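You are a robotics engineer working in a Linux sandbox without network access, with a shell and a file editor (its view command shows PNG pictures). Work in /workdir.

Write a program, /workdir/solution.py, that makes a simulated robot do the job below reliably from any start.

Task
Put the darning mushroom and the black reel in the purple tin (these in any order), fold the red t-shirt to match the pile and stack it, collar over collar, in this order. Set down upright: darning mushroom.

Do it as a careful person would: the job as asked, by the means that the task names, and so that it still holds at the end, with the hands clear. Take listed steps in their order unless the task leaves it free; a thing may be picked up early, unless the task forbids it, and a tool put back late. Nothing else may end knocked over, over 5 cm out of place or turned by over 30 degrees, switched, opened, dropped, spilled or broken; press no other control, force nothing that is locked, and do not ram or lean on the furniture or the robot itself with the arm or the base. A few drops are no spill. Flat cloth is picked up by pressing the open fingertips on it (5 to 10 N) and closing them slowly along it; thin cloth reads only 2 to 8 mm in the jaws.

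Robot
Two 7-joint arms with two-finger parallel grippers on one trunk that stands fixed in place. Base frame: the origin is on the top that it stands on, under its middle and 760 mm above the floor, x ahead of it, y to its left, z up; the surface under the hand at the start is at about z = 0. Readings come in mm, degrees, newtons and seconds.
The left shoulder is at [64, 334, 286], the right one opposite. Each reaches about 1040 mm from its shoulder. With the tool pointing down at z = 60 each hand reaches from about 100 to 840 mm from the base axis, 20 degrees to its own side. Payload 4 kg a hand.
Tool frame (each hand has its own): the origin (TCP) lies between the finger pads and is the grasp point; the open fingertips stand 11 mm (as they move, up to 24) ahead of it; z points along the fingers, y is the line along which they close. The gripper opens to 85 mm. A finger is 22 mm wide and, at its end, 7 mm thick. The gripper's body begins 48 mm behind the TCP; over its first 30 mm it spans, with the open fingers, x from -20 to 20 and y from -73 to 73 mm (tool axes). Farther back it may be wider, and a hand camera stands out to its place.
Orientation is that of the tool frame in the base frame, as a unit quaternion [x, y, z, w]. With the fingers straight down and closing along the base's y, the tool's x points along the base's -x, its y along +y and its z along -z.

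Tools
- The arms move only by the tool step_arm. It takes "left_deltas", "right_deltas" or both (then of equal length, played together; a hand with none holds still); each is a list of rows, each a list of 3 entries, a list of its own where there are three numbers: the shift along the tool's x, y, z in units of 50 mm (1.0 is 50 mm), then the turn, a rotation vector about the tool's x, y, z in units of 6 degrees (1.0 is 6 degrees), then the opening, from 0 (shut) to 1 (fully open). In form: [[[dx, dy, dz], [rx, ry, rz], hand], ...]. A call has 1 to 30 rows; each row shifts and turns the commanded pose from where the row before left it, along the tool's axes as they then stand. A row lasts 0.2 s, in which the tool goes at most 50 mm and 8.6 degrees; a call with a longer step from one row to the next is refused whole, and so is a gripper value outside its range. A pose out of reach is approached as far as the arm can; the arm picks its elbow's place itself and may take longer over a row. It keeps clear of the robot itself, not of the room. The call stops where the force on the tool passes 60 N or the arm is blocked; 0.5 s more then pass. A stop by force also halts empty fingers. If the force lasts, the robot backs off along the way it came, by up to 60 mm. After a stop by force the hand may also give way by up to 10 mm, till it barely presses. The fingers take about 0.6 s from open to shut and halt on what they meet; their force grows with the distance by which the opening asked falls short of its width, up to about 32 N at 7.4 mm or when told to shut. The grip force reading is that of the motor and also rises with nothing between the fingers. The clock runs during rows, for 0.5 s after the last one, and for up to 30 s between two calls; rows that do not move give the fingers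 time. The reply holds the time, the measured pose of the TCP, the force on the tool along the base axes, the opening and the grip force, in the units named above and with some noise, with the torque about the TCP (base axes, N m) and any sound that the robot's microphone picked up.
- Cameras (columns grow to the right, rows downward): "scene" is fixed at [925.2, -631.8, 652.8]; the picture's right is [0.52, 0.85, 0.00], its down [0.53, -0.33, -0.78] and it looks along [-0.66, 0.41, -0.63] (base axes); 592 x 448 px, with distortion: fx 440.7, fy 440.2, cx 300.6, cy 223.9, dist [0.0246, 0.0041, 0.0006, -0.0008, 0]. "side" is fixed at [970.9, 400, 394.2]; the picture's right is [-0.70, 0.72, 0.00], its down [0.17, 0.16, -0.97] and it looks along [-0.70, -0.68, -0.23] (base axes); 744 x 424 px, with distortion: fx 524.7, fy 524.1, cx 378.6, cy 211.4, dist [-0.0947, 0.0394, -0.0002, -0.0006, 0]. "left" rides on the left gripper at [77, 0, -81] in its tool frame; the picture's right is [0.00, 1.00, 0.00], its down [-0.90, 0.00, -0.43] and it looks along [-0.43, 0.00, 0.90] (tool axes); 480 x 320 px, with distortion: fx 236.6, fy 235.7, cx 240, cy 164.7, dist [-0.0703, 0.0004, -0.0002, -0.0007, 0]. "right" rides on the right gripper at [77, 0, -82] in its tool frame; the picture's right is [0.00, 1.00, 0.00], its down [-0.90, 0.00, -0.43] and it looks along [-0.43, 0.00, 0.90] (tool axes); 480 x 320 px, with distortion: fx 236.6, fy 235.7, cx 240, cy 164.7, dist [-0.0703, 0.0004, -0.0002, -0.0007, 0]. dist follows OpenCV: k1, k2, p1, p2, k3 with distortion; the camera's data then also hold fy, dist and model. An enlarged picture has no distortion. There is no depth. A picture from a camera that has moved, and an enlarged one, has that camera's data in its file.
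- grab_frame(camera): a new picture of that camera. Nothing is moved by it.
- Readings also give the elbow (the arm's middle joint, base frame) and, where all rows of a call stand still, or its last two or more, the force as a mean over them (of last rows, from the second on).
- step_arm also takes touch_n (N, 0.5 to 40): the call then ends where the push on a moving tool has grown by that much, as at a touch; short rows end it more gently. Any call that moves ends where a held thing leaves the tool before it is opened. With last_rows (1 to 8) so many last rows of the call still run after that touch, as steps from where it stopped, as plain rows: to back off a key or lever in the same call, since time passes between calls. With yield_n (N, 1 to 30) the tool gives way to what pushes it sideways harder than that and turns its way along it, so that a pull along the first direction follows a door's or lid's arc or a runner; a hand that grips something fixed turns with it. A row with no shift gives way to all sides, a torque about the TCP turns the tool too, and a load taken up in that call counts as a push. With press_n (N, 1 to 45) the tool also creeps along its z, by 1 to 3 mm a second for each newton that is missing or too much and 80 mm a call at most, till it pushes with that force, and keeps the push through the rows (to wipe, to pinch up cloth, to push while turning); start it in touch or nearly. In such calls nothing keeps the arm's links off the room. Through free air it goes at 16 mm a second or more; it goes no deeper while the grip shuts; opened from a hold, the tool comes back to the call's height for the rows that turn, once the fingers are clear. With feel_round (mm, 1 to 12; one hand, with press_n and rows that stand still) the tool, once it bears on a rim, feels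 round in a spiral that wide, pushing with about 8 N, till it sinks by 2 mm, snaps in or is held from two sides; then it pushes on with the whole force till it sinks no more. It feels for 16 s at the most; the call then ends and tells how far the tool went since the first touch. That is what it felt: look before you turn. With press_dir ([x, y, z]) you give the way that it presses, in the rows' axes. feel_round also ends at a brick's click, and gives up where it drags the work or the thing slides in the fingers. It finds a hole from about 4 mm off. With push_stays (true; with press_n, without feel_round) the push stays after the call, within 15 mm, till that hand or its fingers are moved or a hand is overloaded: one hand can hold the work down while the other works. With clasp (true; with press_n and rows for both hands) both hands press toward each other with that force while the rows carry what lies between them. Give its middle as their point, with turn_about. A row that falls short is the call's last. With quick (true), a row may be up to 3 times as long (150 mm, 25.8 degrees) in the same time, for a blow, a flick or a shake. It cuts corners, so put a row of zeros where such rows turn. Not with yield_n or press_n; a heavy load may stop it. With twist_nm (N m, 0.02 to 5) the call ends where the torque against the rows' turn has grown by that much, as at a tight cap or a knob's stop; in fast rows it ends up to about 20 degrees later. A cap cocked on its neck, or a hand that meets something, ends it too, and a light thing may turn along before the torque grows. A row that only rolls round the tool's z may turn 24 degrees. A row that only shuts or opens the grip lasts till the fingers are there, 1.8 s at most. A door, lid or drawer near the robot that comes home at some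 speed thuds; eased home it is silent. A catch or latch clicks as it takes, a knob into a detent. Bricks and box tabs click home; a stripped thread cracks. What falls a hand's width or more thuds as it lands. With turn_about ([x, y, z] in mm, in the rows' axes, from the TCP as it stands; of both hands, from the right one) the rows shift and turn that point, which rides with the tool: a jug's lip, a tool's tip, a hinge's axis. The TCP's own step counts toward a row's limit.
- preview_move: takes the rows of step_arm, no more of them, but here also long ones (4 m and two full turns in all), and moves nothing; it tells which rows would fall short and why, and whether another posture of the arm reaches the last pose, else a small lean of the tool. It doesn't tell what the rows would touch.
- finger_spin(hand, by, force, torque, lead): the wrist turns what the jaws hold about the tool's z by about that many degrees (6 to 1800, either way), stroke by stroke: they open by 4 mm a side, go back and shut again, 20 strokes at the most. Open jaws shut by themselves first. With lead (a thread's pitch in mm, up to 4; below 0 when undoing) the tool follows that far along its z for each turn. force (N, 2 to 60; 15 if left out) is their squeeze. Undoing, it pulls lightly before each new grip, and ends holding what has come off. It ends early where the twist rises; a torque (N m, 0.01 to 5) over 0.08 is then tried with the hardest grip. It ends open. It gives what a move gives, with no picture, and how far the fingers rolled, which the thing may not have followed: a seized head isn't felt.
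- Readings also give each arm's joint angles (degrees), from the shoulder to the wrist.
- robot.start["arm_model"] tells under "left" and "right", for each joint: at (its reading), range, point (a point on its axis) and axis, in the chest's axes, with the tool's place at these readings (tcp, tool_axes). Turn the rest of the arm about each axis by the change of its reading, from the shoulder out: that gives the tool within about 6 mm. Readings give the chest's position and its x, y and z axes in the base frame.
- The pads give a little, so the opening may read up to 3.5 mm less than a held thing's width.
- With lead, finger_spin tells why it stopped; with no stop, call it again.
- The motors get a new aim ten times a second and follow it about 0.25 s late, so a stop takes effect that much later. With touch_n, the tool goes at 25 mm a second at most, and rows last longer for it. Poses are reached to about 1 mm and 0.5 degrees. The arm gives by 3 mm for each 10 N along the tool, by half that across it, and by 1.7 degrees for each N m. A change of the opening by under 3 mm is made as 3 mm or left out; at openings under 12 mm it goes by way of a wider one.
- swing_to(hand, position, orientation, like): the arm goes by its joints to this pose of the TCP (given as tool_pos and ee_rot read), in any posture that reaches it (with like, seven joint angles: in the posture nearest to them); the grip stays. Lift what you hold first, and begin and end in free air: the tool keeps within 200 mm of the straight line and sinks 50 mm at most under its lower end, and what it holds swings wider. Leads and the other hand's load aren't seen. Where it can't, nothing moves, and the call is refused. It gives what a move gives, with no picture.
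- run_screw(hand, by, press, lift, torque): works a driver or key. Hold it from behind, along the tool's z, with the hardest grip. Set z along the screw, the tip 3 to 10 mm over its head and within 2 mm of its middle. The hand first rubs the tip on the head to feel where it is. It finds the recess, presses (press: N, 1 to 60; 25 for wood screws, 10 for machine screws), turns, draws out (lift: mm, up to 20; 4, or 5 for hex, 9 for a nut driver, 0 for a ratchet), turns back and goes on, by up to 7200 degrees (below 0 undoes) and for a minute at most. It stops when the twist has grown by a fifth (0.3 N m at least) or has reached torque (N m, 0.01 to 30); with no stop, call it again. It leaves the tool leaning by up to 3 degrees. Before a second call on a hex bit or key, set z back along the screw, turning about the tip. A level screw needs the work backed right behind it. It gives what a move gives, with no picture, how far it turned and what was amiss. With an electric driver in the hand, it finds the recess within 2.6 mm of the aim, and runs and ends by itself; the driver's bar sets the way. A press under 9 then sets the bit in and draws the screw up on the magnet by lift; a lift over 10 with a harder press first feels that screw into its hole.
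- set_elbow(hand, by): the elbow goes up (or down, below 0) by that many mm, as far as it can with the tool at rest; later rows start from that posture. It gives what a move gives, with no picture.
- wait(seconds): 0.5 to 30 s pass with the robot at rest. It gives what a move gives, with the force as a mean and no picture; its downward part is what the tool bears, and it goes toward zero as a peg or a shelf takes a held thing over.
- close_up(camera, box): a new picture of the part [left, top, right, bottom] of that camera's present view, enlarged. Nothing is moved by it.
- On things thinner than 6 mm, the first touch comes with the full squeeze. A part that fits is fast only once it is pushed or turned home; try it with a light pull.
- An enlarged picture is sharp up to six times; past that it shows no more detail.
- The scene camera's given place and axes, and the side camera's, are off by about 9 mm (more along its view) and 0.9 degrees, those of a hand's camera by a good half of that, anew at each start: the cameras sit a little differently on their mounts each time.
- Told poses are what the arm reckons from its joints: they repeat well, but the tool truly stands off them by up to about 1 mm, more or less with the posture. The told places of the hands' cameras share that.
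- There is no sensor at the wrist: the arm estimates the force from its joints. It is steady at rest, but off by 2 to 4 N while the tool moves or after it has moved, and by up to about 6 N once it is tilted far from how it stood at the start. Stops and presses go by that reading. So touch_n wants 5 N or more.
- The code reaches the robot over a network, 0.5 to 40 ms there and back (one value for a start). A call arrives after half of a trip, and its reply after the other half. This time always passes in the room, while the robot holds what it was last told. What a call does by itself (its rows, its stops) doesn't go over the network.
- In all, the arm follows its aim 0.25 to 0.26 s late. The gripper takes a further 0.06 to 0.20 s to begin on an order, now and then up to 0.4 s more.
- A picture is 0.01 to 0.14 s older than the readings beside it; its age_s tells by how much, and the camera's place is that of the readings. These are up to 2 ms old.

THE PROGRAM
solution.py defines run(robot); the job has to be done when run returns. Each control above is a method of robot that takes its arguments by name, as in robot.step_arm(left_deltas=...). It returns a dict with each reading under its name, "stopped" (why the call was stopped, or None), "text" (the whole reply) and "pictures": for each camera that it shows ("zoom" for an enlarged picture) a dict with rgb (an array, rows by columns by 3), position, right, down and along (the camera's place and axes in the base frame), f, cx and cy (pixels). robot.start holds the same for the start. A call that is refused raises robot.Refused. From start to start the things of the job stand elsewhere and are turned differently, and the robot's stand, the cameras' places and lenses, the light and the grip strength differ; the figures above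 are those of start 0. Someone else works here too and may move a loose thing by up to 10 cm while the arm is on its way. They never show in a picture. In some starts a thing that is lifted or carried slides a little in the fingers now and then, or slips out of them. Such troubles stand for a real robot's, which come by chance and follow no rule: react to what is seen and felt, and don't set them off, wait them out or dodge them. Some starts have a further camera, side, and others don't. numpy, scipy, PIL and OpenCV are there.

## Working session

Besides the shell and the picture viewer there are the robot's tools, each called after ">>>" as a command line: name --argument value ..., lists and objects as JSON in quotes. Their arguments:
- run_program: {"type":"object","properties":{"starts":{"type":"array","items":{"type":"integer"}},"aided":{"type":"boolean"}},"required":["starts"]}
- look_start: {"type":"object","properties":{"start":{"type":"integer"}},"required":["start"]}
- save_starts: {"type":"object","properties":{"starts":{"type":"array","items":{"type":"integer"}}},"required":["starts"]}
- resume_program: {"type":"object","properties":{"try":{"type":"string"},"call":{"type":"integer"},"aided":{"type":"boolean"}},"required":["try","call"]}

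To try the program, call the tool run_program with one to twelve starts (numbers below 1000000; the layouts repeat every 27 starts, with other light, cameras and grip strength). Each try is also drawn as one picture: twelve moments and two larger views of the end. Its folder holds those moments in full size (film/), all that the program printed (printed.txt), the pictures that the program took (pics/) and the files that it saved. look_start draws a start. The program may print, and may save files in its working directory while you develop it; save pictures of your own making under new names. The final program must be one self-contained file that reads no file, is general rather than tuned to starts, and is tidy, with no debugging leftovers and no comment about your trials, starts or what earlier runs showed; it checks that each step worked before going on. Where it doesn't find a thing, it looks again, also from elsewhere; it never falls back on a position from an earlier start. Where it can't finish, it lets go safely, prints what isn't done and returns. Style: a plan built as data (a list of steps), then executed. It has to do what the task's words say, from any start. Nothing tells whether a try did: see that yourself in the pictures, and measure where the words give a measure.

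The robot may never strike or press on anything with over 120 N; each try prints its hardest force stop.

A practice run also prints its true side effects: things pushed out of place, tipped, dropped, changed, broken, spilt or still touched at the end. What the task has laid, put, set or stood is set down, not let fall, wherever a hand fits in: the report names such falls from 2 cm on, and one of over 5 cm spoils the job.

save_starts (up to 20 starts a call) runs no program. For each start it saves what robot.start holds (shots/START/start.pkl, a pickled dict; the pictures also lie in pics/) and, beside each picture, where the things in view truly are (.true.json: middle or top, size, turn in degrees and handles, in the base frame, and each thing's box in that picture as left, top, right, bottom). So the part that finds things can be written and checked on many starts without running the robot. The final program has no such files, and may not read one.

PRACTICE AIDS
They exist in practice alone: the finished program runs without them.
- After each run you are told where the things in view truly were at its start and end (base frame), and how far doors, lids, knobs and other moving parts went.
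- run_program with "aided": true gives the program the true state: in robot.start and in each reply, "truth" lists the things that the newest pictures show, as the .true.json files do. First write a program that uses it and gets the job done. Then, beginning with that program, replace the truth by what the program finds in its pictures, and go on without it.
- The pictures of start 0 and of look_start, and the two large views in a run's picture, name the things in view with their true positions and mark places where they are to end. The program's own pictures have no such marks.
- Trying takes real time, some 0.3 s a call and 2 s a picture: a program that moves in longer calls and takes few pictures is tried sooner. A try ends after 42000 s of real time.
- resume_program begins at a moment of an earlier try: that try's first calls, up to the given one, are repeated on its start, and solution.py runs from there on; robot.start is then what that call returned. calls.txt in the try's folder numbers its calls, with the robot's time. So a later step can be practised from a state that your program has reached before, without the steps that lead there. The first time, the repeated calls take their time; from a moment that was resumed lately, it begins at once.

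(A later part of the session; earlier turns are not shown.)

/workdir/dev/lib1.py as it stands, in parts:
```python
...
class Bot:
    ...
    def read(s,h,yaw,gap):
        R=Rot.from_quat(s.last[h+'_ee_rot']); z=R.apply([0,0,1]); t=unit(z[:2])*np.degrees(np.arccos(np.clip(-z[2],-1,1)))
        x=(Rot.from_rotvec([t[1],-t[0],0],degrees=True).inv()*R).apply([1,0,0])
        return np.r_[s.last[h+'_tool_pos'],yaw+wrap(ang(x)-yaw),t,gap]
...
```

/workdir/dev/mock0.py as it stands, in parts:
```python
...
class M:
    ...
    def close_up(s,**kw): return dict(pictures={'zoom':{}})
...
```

```bash
cd /workdir; ls; cat dev/lib1.py; cat dev/e3.py
```

```text
__pycache__
dev
pics
runs
shots
solution.py
start0
view
import time, pickle
import numpy as np, cv2
from scipy.spatial.transform import Rotation as Rot
HANDS=("left","right")
SH={'left':np.array([60,330,286.]),'right':np.array([60,-330,286.])}
def wrap(a,m=360): return (a+m/2)%m-m/2
def unit(v): v=np.asarray(v,float); return v/max(np.linalg.norm(v),1e-9)
def ang(v): return np.degrees(np.arctan2(v[1],v[0]))
def dirv(a): return np.array([np.cos(np.radians(a)),np.sin(np.radians(a))])
def perp(v): return np.array([-v[1],v[0]])
def rot_of(q): return Rot.from_rotvec([q[5],-q[4],0],degrees=True)*Rot.from_euler('ZX',[q[3],180],degrees=True)
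def zaxis(t):
    t=np.radians(np.asarray(t,float)); a=np.linalg.norm(t,axis=-1,keepdims=True)
    return np.concatenate([t*np.sinc(a/np.pi),-np.cos(a)],-1)
def strain(h,p,t):
    z=zaxis(t); w=np.asarray(p,float)-310*z-SH[h]; d=np.linalg.norm(w,axis=-1); r=np.hypot(w[...,0],w[...,1])
    dd=np.clip(d,120,734); el=np.arctan2(w[...,2],r)+np.arccos(np.clip((421**2+dd**2-314**2)/(2*421*dd),-1,1))
    e=421*np.stack([w[...,0]/r*np.cos(el),w[...,1]/r*np.cos(el),np.sin(el)],-1)
    f=w-e; q6=np.degrees(np.arccos(np.clip((f*z).sum(-1)/np.linalg.norm(f,axis=-1),-1,1)))
    P=lambda v:np.maximum(v,0)**2
    return P((d-690)/30)+P((300-d)/35)+P((q6-100)/12)+P((230-r)/70)+P((32-q6)/15)
TG=np.array([(a,b) for a in range(-84,85,4) for b in range(-84,85,4) if np.hypot(a,b)<=85],float)
def best_tilt(h,p,want=(0,0),axis=None):
    G=TG if axis is None else np.arange(-50,51,2.)[:,None]*axis
    c=strain(h,p,G)+(np.linalg.norm(G-want,axis=1)/60)**2; return G[c.argmin()]
def bearing(h,p,t=(0,0)): return ang(np.asarray(p,float)-310*zaxis(t)-SH[h])
def tip(gap): return 24-57*(1-np.sqrt(1-((gap/2-5)/57)**2))
class Bot:
    def __init__(s,robot):
        s.r=robot; s.last=robot.start; s.n=0; s.q={}
        for h in HANDS:
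            g=s.last[h+'_finger_gap']; s.q[h]=s.read(h,bearing(h,s.last[h+'_tool_pos'])-s.last[h+'_joint angles'][6]*(1 if h=='left' else -1),g if g>12 else 0)
    def read(s,h,yaw,gap):
        R=Rot.from_quat(s.last[h+'_ee_rot']); z=R.apply([0,0,1]); t=unit(z[:2])*np.degrees(np.arccos(np.clip(-z[2],-1,1)))
        x=(Rot.from_rotvec([t[1],-t[0],0],degrees=True).inv()*R).apply([1,0,0])
        return np.r_[s.last[h+'_tool_pos'],yaw+wrap(ang(x)-yaw),t,gap]
    def log(s,tag,dt):
        r=s.last
        print(f"{tag} [{dt:.0f}s] t={r['time']}",r['stopped'] or '',*[f"| {h[0]} {np.round(r[h+'_tool_pos']).astype(int)} e{np.linalg.norm(s.q[h][:3]-r[h+'_tool_pos']):.0f} F{np.round(r[h+'_ft_force']).astype(int)} g{r[h+'_finger_gap']}/{r[h+'_finger_force']:.0f} j{np.round(r[h+'_joint angles']).astype(int)}".replace('  ',' ').replace('  ',' ') for h in HANDS],flush=True)
        for l in r['text'].split('\n'):
            if not l.startswith(('left_','right_','time','chest')) and 'joints allow' not in l: print('   !',l)
    def go(s,tag,step=45,turn=8,hold=0,rows=1,left=None,right=None,**kw):
        way={h:np.atleast_2d(np.array(w,float)) for h,w in(('left',left),('right',right)) if w is not None}
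        cur={h:s.read(h,s.q[h][3],s.q[h][6]) for h in way}; tr={h:[] for h in way}
        for k in range(max(map(len,way.values()))):
            nxt={h:w[min(k,len(w)-1)] for h,w in way.items()}
            n=rows
            while True:
                seg={h:cur[h]+(nxt[h]-cur[h])*np.arange(n+1)[:,None]/n for h in way}
                if all(np.linalg.norm(g[1,:3]-g[0,:3])<=step and max(np.degrees((rot_of(a).inv()*rot_of(b)).magnitude()) for a,b in zip(g,g[1:]))<=turn for g in seg.values()): break
                n+=1
            for h in way: tr[h]+=list(seg[h][1:])
            cur=nxt
        for h in way: tr[h]+=[tr[h][-1]]*hold
        N=len(tr[h]); per=int(np.ceil(N/np.ceil(N/30)))
        for a in range(0,N,per):
            args={}
            for h in way:
                p=s.read(h,s.q[h][3],s.q[h][6]); out=[]
                for q in tr[h][a:a+per]:
                    R=rot_of(p).inv(); d=R.apply(q[:3]-p[:3]); w=(R*rot_of(q)).as_rotvec(degrees=True)
                    d*=min(1,49.8/max(np.linalg.norm(d),1e-9)); w*=min(1,8.55/max(np.linalg.norm(w),1e-9))
                    out.append([list(d/50),list(w/6),float(np.clip(q[6]/85,0,1))]); p=q
                args[h+'_deltas']=out; s.q[h]=p.copy()
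            t=time.time(); s.last=s.r.step_arm(**args,**kw); s.log(tag,time.time()-t)
            if s.last['stopped']: return False
        return True
    def pic(s,tag,*cams):
        out=None
        for c in cams:
            if c not in s.r.start['pictures'] and c=='side': continue
            r=s.r.grab_frame(camera=c); p=dict(r['pictures'][c]); p['truth']=r.get('truth'); p['q']={h:s.q[h].copy() for h in HANDS}; p['time']=r['time']
            pickle.dump(p,open(f'p{s.n:03d}_{tag}_{c}.pkl','wb')); s.n+=1
            for t in r.get('truth') or []:
                if t['name']=='red t-shirt': out=t
        if out: print('  truth',tag,np.array(out['own_corners']+[out['neck']]).astype(int).tolist(),out['lies_open'],out['top_z'],flush=True)
        return out
    def zoom(s,tag,c,box):
        p=dict(s.r.close_up(camera=c,box=[int(v) for v in box])['pictures']['zoom'])
        pickle.dump(p,open(f'p{s.n:03d}_{tag}_z{c}.pkl','wb')); s.n+=1
        return p
def pose(h,p,yaw=None,t=None,gap=0,want=(0,0)):
    t=best_tilt(h,p,np.array(want,float)) if t is None else np.array(t,float)
    return np.r_[p,bearing(h,p,t) if yaw is None else yaw,t,gap]
def moved(q,d=(0,0,0),gap=None):
    q=q.copy(); q[:3]+=d
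    if gap is not None: q[6]=gap
    return q
VAR={(420,465):dict(w=185,rt=0,press=0,tilt=0,gap=40,ins=28),(370,505):dict(w=185,rt=35,press=0,tilt=0,gap=40,ins=28),(422,622):dict(k=3,w=170,rt=35,press=1,tilt=30,gap=40,ins=28),
 (413,471):dict(w=185,rt=35,press=1,tilt=0,gap=30,ins=20),(398,484):dict(w=170,rt=0,press=1,tilt=30,gap=50,ins=35),(420,464):dict(k=3,w=170,rt=35,press=0,tilt=0,gap=30,ins=20),
 (426,620):dict(w=185,rt=35,press=1,tilt=30,gap=40,ins=28),(411,518):dict(w=170,rt=50,press=0,tilt=0,gap=50,ins=35),(479,495):dict(k=3,w=185,rt=50,press=1,tilt=0,gap=40,ins=28),(400,614):dict(w=170,rt=20,press=0,tilt=40,gap=40,ins=28)}
def pinch_pose(h,edge,inw,gap,ins,want=(0,0),lean=0):
    c=edge[:2]+inw*(ins-gap/2); p=np.r_[c,24.]
    t=best_tilt(h,p,np.array(want,float),perp(inw)); a=np.radians(np.linalg.norm(t))
    p[2]=tip(gap)*np.cos(a)+10*np.sin(a)+.5; p[:2]-=unit(t)*(tip(gap)*np.sin(a)-10*np.cos(a)*min(1,a/.2))
    br=bearing(h,p,t)+lean
    return np.r_[p,br+wrap(ang(inw)+90-br,180),t,gap]
def pinch(b,Q,inw,tag):
    b.go(tag+' over',**{h:[moved(q,(0,0,130)),moved(q,(0,0,45)),moved(q,(0,0,12)),q] for h,q in Q.items()})
    b.pic(tag+'0',*Q)
    b.go(tag+' shut',rows=5,**{h:moved(q,np.r_[inw[h]*(q[6]/2-2),1.5],0) for h,q in Q.items()})
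    b.pic(tag+'1',*Q)
def release(b,tag,back,hands=HANDS,gap=32):
    b.go(tag+' open',**{h:[moved(b.q[h],(0,0,1),gap),moved(b.q[h],(0,0,2),gap),moved(b.q[h],(0,0,3),gap),moved(b.q[h],np.r_[back*4,8],gap),moved(b.q[h],np.r_[back*25,35],gap),moved(b.q[h],np.r_[back*30,120],gap)] for h in hands})
def look(b,tag):
    b.go(tag+' look',left=pose('left',[300,130,400],-70,22*dirv(-70),85),right=pose('right',[300,-330,400],60,22*dirv(60),85))
    t=b.pic(tag,'scene','left','right')
    b.zoom(tag,'left',(0,0,480,320)); b.zoom(tag,'right',(120,40,360,200))
    return np.array(t['own_corners']+[t['neck']])
def carry(b,P,rel,want=None):
    a=ang(P['left'][:2]-P['right'][:2])
    return {h:pose(h,P[h],a+rel[h],want=(want or {}).get(h,(0,0))) for h in HANDS}
def run(robot):
    print('wall',time.strftime('%H:%M:%S'))
    b=Bot(robot); V=VAR[tuple(int(v) for v in robot.start['left_tool_pos'][:2])]; print(V)
    t=[t for t in robot.start['truth'] if t['name']=='red t-shirt'][0]
    c=np.array(t['centre']); KK=V.get('k',2); q=np.array(t['own_corners'][KK]); u=unit((c-q)[:2])
    Q={'left':pinch_pose('left',q,u,40,28)}
    b.go('ready',left=[pose('left',[420,250,330],gap=40),moved(Q['left'],(0,0,200))],right=[pose('right',[450,-300,330],gap=85),pose('right',[480,-480,300],gap=85)])
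    pinch(b,Q,{'left':u},'heap')
    yaw=b.q['left'][3]
    P=lambda p,y:pose('left',p,y)
    y2=-75
    b.go('lift',left=[P(np.r_[b.q['left'][:2],330],yaw),P([400,-230,560],(yaw+y2)/2)],right=pose('right',[400,-620,300],gap=85))
    b.pic('hang','scene','side','left')
    b.go('drag',step=40,left=[P([410,-330,500],y2),P([400,-230,370],y2),P([370,-20,130],y2),P([350,110,40],y2)])
    release(b,'drag',np.array([0,.3]),('left',))
    C=look(b,'line'); k=KK; u=unit((C[k]-C[k-2])[:2]); a0=ang(u)
    tg={'left':(C[k,:2],-u),'right':(C[k-2,:2],u)}
    Q={h:pinch_pose(h,*tg[h],40,28) for h in HANDS}
    pinch(b,Q,{h:tg[h][1] for h in HANDS},'ends')
    rel={h:b.q[h][3]-a0 for h in HANDS}
    dist=np.linalg.norm(b.q['left'][:3]-b.q['right'][:3]); print('dist',dist)
    b.go('up',**{h:pose(h,b.q[h][:3]+[0,0,120],b.q[h][3]) for h in HANDS})
    for i in range(4):
        b.go('stretch',hold=2,**{h:moved(b.q[h],np.r_[-tg[h][1]*8,0]) for h in HANDS})
        f=(np.array(b.last['right_ft_force'])-b.last['left_ft_force'])[:2]@u/2; print('tension',f)
        if i==0: f0=f
        if f-f0>2.5 or f>5: break
    dist=np.linalg.norm(b.q['left'][:3]-b.q['right'][:3])-8; print('dist',dist)
    e=dirv(102); n=-perp(e)
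    def pair(m,z,d): return {'left':np.r_[m+e*d/2,z],'right':np.r_[m-e*d/2,z]}
    M=np.array([245,-110.])
    W={'left':-25*e,'right':25*e}
    path=[carry(b,pair(M+n*a,z,dist-s),rel,W) for a,z,s in((300,440,30),(330,340,5),(200,200,5),(70,90,5),(0,40,5))]
    b.go('spread',**path[0]); b.pic('spread','scene','side')
    b.go('lay',step=35,**{h:[p[h] for p in path[1:]] for h in HANDS})
    release(b,'lay',-n*.3)
    C=look(b,'diag')
    # hem corner 0 and the sleeve on its side
    A,S=C[k-2,:2],C[5-k,:2]; e=unit(S-A); n=perp(e)*np.sign(perp(e)@(C[4,:2]-A))
    nS=unit(n+.3*-e); tg={'left':(S-e*25,n),'right':(A+e*14+n*3,n)}
    if e[1]<-.75: tg={'left':tg['right'],'right':tg['left']}; sl='right'
    else: sl='left'
    a0=ang(tg['left'][0]-tg['right'][0]); a0=90+wrap(a0-90)
    Q={h:pinch_pose(h,*tg[h],50,35,want=15*dirv(a0)*(1 if h=='right' else -1),lean=(a0-90)/2) for h in HANDS}
    pinch(b,Q,{h:tg[h][1] for h in HANDS},'side')
    rel={h:b.q[h][3]-a0 for h in HANDS}; dist=np.linalg.norm(b.q['left'][:2]-b.q['right'][:2]); print('dist',dist,'rel',rel)
    e=dirv(97); n=-perp(e); M=np.array([185,-125.]); W={'left':-15*e,'right':15*e}
    def sided(a,z,dx,dz):
        P=pair(M+n*a,z,dist*.96); s=1 if sl=='left' else -1
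        P['left']+=s*np.r_[-n*dx,dz]/2; P['right']-=s*np.r_[-n*dx,dz]/2
        return {h:pose(h,P[h],ang(e)+rel[h],want=W[h]) for h in HANDS}
    up={h:pose(h,np.r_[b.q[h][:2],250],b.q[h][3]) for h in HANDS}
    path=[up,sided(300,480,0,70),sided(440,470,0,70)]
    b.go('raise',**{h:[p[h] for p in path] for h in HANDS}); b.pic('raised','scene','side','left','right')
    path=[sided(400,350,10,60),sided(230,190,45,45),sided(80,80,65,20),sided(0,36,72,0)]
    b.go('lay',step=35,**{h:[p[h] for p in path] for h in HANDS}); b.pic('laid','scene','side','left','right')
    release(b,'lay',-n*.2)
    C=look(b,'flat')
    hem=(C[0,:2]+C[1,:2])/2; u=unit(C[4,:2]-hem); O=hem
    print('hem',np.linalg.norm(C[0]-C[1]),'span',np.linalg.norm(C[2]-C[3]),'len',np.linalg.norm(C[4,:2]-hem))
    for i,j in sorted([(0,3),(1,2)],key=lambda p:C[p[0],0]):
        o=perp(u)*np.sign(perp(u)@(C[i,:2]-O)); gap,ins=V['gap'],V['ins']
        pts=[C[i,:2]+u*16,C[j,:2]-u*35-o*12]; pts.sort(key=lambda p:-p[1]); pts=dict(zip(HANDS,pts)); e=u*np.sign(u[1])
        W={'left':-V['tilt']*e,'right':0*e}
        Q={h:pinch_pose(h,pts[h],-o,gap,ins,want=W[h]) for h in HANDS}
        pinch(b,Q,{h:-o for h in HANDS},'fold')
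        way={}
        for h in HANDS:
            q=b.q[h]; r=(pts[h]-O)@o-ins-V['w']/2; z0=q[2]; way[h]=[]
            base=q[:2]-o*r; tipoff=24*zaxis(q[4:6])
            for a in(30,60,90,120,150,180):
                f=a/180; t=best_tilt(h,np.r_[base,60],q[4:6]+o*V['rt']*f)
                p=np.r_[base+o*(r*np.cos(np.radians(a))+8*f),z0+.85*r*np.sin(np.radians(a))+14*f]+tipoff-24*zaxis(t)
                way[h].append(np.r_[p,q[3],t,0])
        b.go('fold',step=30,**way); b.pic('over','scene','side','left','right')
        release(b,'fold',-o,gap=25)
        b.pic('let','scene','side')
        if V['press']:
            way={}
            for h in HANDS:
                p=O+u*((pts[h]-O)@u)+o*(V['w']/2-12); q=pinch_pose(h,p,-o,0,0); q[3]=b.q[h][3]
                way[h]=[moved(q,(0,0,70)),moved(q,(0,0,25)),moved(q,(0,0,4)),moved(q,(0,0,3)),moved(q,(0,0,30)),moved(q,(0,0,120))]
            b.go('press',**way)
        C2=look(b,'folded')
    print('wall',time.strftime('%H:%M:%S'))
```

```bash
cd /workdir; python3 - <<'E'
s=open('dev/lib1.py').read()
s=s.replace("p['time']=r['time']","p['time']=s.last['time']")
s=s.replace("""        p=dict(s.r.close_up(camera=c,box=[int(v) for v in box])['pictures']['zoom'])
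""","""        try: p=dict(s.r.close_up(camera=c,box=[int(v) for v in box])['pictures']['zoom'])
        except Exception as e: print('zoom failed',repr(e)); return None
""")
s=s.replace('HANDS=("left","right")','''HANDS=("left","right")
import builtins
def print(*a,**k):
    with open('log.txt','a') as f: builtins.print(*a,file=f)
''')
open('dev/lib1.py','w').write(s)
E
cat dev/lib1.py dev/e3.py > solution.py; cat dev/mock0.py; ls runs/; cat runs/006_start1/printed.txt | tail -30
```

```text
import sys,numpy as np,os
from common import load
from kin import Arm
from scipy.spatial.transform import Rotation as Rot
class M:
    def __init__(s,i):
        s.start=load(i); s.st=dict(s.start); s.arm={h:Arm(s.start,h) for h in('left','right')}; s.q={h:s.arm[h].q0.copy() for h in s.arm}; s.t=0
        import json
        s.start['truth']=json.load(open(f'/workdir/shots/{i}/pics/000_scene.true.json'))['things']; s.k=0
    def step_arm(s,**kw):
        txt=''
        for h in s.arm:
            rows=kw.get(h+'_deltas')
            if not rows: continue
            p=np.array(s.st[h+'_tool_pos']); R=Rot.from_quat(s.st[h+'_ee_rot']); assert len(rows)<=30
            for k,(d,w,g) in enumerate(rows):
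                p=p+R.apply(np.array(d)*50); R=R*Rot.from_rotvec(np.array(w)*6,degrees=True)
                s.q[h],e,a=s.arm[h].ik(p,R.as_matrix(),s.q[h],10)
                if e>3 or a>2: txt+=f'{h} {k} short {e:.0f} {a:.0f}; '
            x,X,_,_=s.arm[h].fk(s.q[h]); s.st[h+'_tool_pos']=list(x); s.st[h+'_ee_rot']=Rot.from_matrix(X).as_quat(); s.st[h+'_joint angles']=np.degrees(s.q[h]); s.st[h+'_finger_gap']=round(g*85); n=len(rows)
        s.t+=.2*n+.5; s.st['time']=round(s.t,1); s.st['text']=txt or 'time'; return dict(s.st)
    def grab_frame(s,camera):
        C=[[430,-40,210]]*4+[[0,0,0]]
        if s.k>=2: C=[[400,-340,0],[430,-100,0],[350,125,0],[440,-270,0],[420,60,0]]
        if s.k>=4: C=[[290,-330,0],[430,-100,0],[195,115,0],[540,-170,0],[420,60,0]]
        if s.k>=6: C=[[215,-270,0],[520,-235,0],[570,60,0],[100,0,0],[320,120,0]]
        s.kk=s.k
        return dict(s.st,pictures={camera:{}},truth=[dict(name='red t-shirt',own_corners=C[:4],neck=C[4],lies_open=0,top_z=0)])
    def close_up(s,**kw): return dict(pictures={'zoom':{}})
os.makedirs('/tmp/mock',exist_ok=True); os.chdir('/tmp/mock')
G={}; exec(open('/workdir/solution.py').read(),G)
m=M(int(sys.argv[1])); L=G['look']
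def look(b,tag): m.k+=2; return L(b,tag)
G['look']=look; G['run'](m)
003_start1
004_start1
005_start1
005_start16
005_start2
005_start6
006_start1
006_start10
006_start16
006_start2
006_start21
006_start22
006_start23
006_start5
006_start6
006_start7
wall 00:18:14
{'w': 185, 'rt': 0, 'press': 0, 'tilt': 0, 'gap': 40, 'ins': 28}
ready [14s] t=4.2  | l [420 310 327] e1 F[ 1 0 -2] g52.4/0 j[ 36 8 38 96 -5 78 -38] | r [ 430 -213 338] e1 F[ 0 0 -1] g85.2/0 j[41 11 30 90 -6 81 42]
ready [15s] t=9.0  | l [ 381 -212 223] e3 F[1 0 1] g39.6/0 j[ 68 49 25 48 -19 86 -77] | r [ 481 -480 302] e2 F[-1 0 1] g85.2/0 j[ 14 24 50 85 -18 80 18]
heap over [70s] t=10.7  | l [ 378 -212 26] e3 F[ 1 -2 4] g39.6/1 j[ 69 60 23 63 -23 60 -73] | r [ 481 -480 302] e2 F[-1 0 1] g85.2/0 j[ 14 24 50 85 -18 80 18]
Traceback (most recent call last):
  File "solution.py", line 120, in run
    pinch(b,Q,{'left':u},'heap')
    ~~~~~^^^^^^^^^^^^^^^^^^^^^^^
  File "solution.py", line 100, in pinch
    b.pic(tag+'0',*Q)
    ~~~~~^^^^^^^^^^^^
  File "solution.py", line 72, in pic
    r=s.r.grab_frame(camera=c); p=dict(r['pictures'][c]); p['truth']=r.get('truth'); p['q']={h:s.q[h].copy() for h in HANDS}; p['time']=r['time']
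                                                                                                                                        ~^^^^^^^^
KeyError: 'time'
```

```bash
cd /workdir; grep -n "time'\]" solution.py | head; sed -i "s/r=s.r.grab_frame(camera=c); p=dict/r=s.r.grab_frame(camera=c); p=dict/" dev/lib1.py; sed -i "s/return dict(s.st,pictures={camera:{}}/return dict(pictures={camera:{}}/" dev/mock0.py; cat dev/lib1.py dev/e3.py > solution.py; cd dev; for i in 1 2 5 6 7 10 16 21 22 23; do rm -f /tmp/mock/log.txt; python3 mock0.py $i 2>&1 | tail -2; grep -c short /tmp/mock/log.txt; tail -2 /tmp/mock/log.txt | cut -c1-100; done
```

```text
43:        print(f"{tag} [{dt:.0f}s] t={r['time']}",r['stopped'] or '',*[f"| {h[0]} {np.round(r[h+'_tool_pos']).astype(int)} e{np.linalg.norm(s.q[h][:3]-r[h+'_tool_pos']):.0f} F{np.round(r[h+'_ft_force']).astype(int)} g{r[h+'_finger_gap']}/{r[h+'_finger_force']:.0f} j{np.round(r[h+'_joint angles']).astype(int)}".replace('  ',' ').replace('  ',' ') for h in HANDS],flush=True)
76:            r=s.r.grab_frame(camera=c); p=dict(r['pictures'][c]); p['truth']=r.get('truth'); p['q']={h:s.q[h].copy() for h in HANDS}; p['time']=s.last['time']
0
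  truth folded [[215, -270, 0], [520, -235, 0], [570, 60, 0], [100, 0, 0], [320, 120, 0]] 0 0
wall 00:46:38
1
  truth folded [[215, -270, 0], [520, -235, 0], [570, 60, 0], [100, 0, 0], [320, 120, 0]] 0 0
wall 00:46:40
5
  truth folded [[215, -270, 0], [520, -235, 0], [570, 60, 0], [100, 0, 0], [320, 120, 0]] 0 0
wall 00:46:42
1
  truth folded [[215, -270, 0], [520, -235, 0], [570, 60, 0], [100, 0, 0], [320, 120, 0]] 0 0
wall 00:46:45
0
  truth folded [[215, -270, 0], [520, -235, 0], [570, 60, 0], [100, 0, 0], [320, 120, 0]] 0 0
wall 00:46:47
5
  truth folded [[215, -270, 0], [520, -235, 0], [570, 60, 0], [100, 0, 0], [320, 120, 0]] 0 0
wall 00:46:50
2
  truth folded [[215, -270, 0], [520, -235, 0], [570, 60, 0], [100, 0, 0], [320, 120, 0]] 0 0
wall 00:46:52
1
  truth folded [[215, -270, 0], [520, -235, 0], [570, 60, 0], [100, 0, 0], [320, 120, 0]] 0 0
wall 00:46:54
4
  truth folded [[215, -270, 0], [520, -235, 0], [570, 60, 0], [100, 0, 0], [320, 120, 0]] 0 0
wall 00:46:57
2
  truth folded [[215, -270, 0], [520, -235, 0], [570, 60, 0], [100, 0, 0], [320, 120, 0]] 0 0
wall 00:46:59
```

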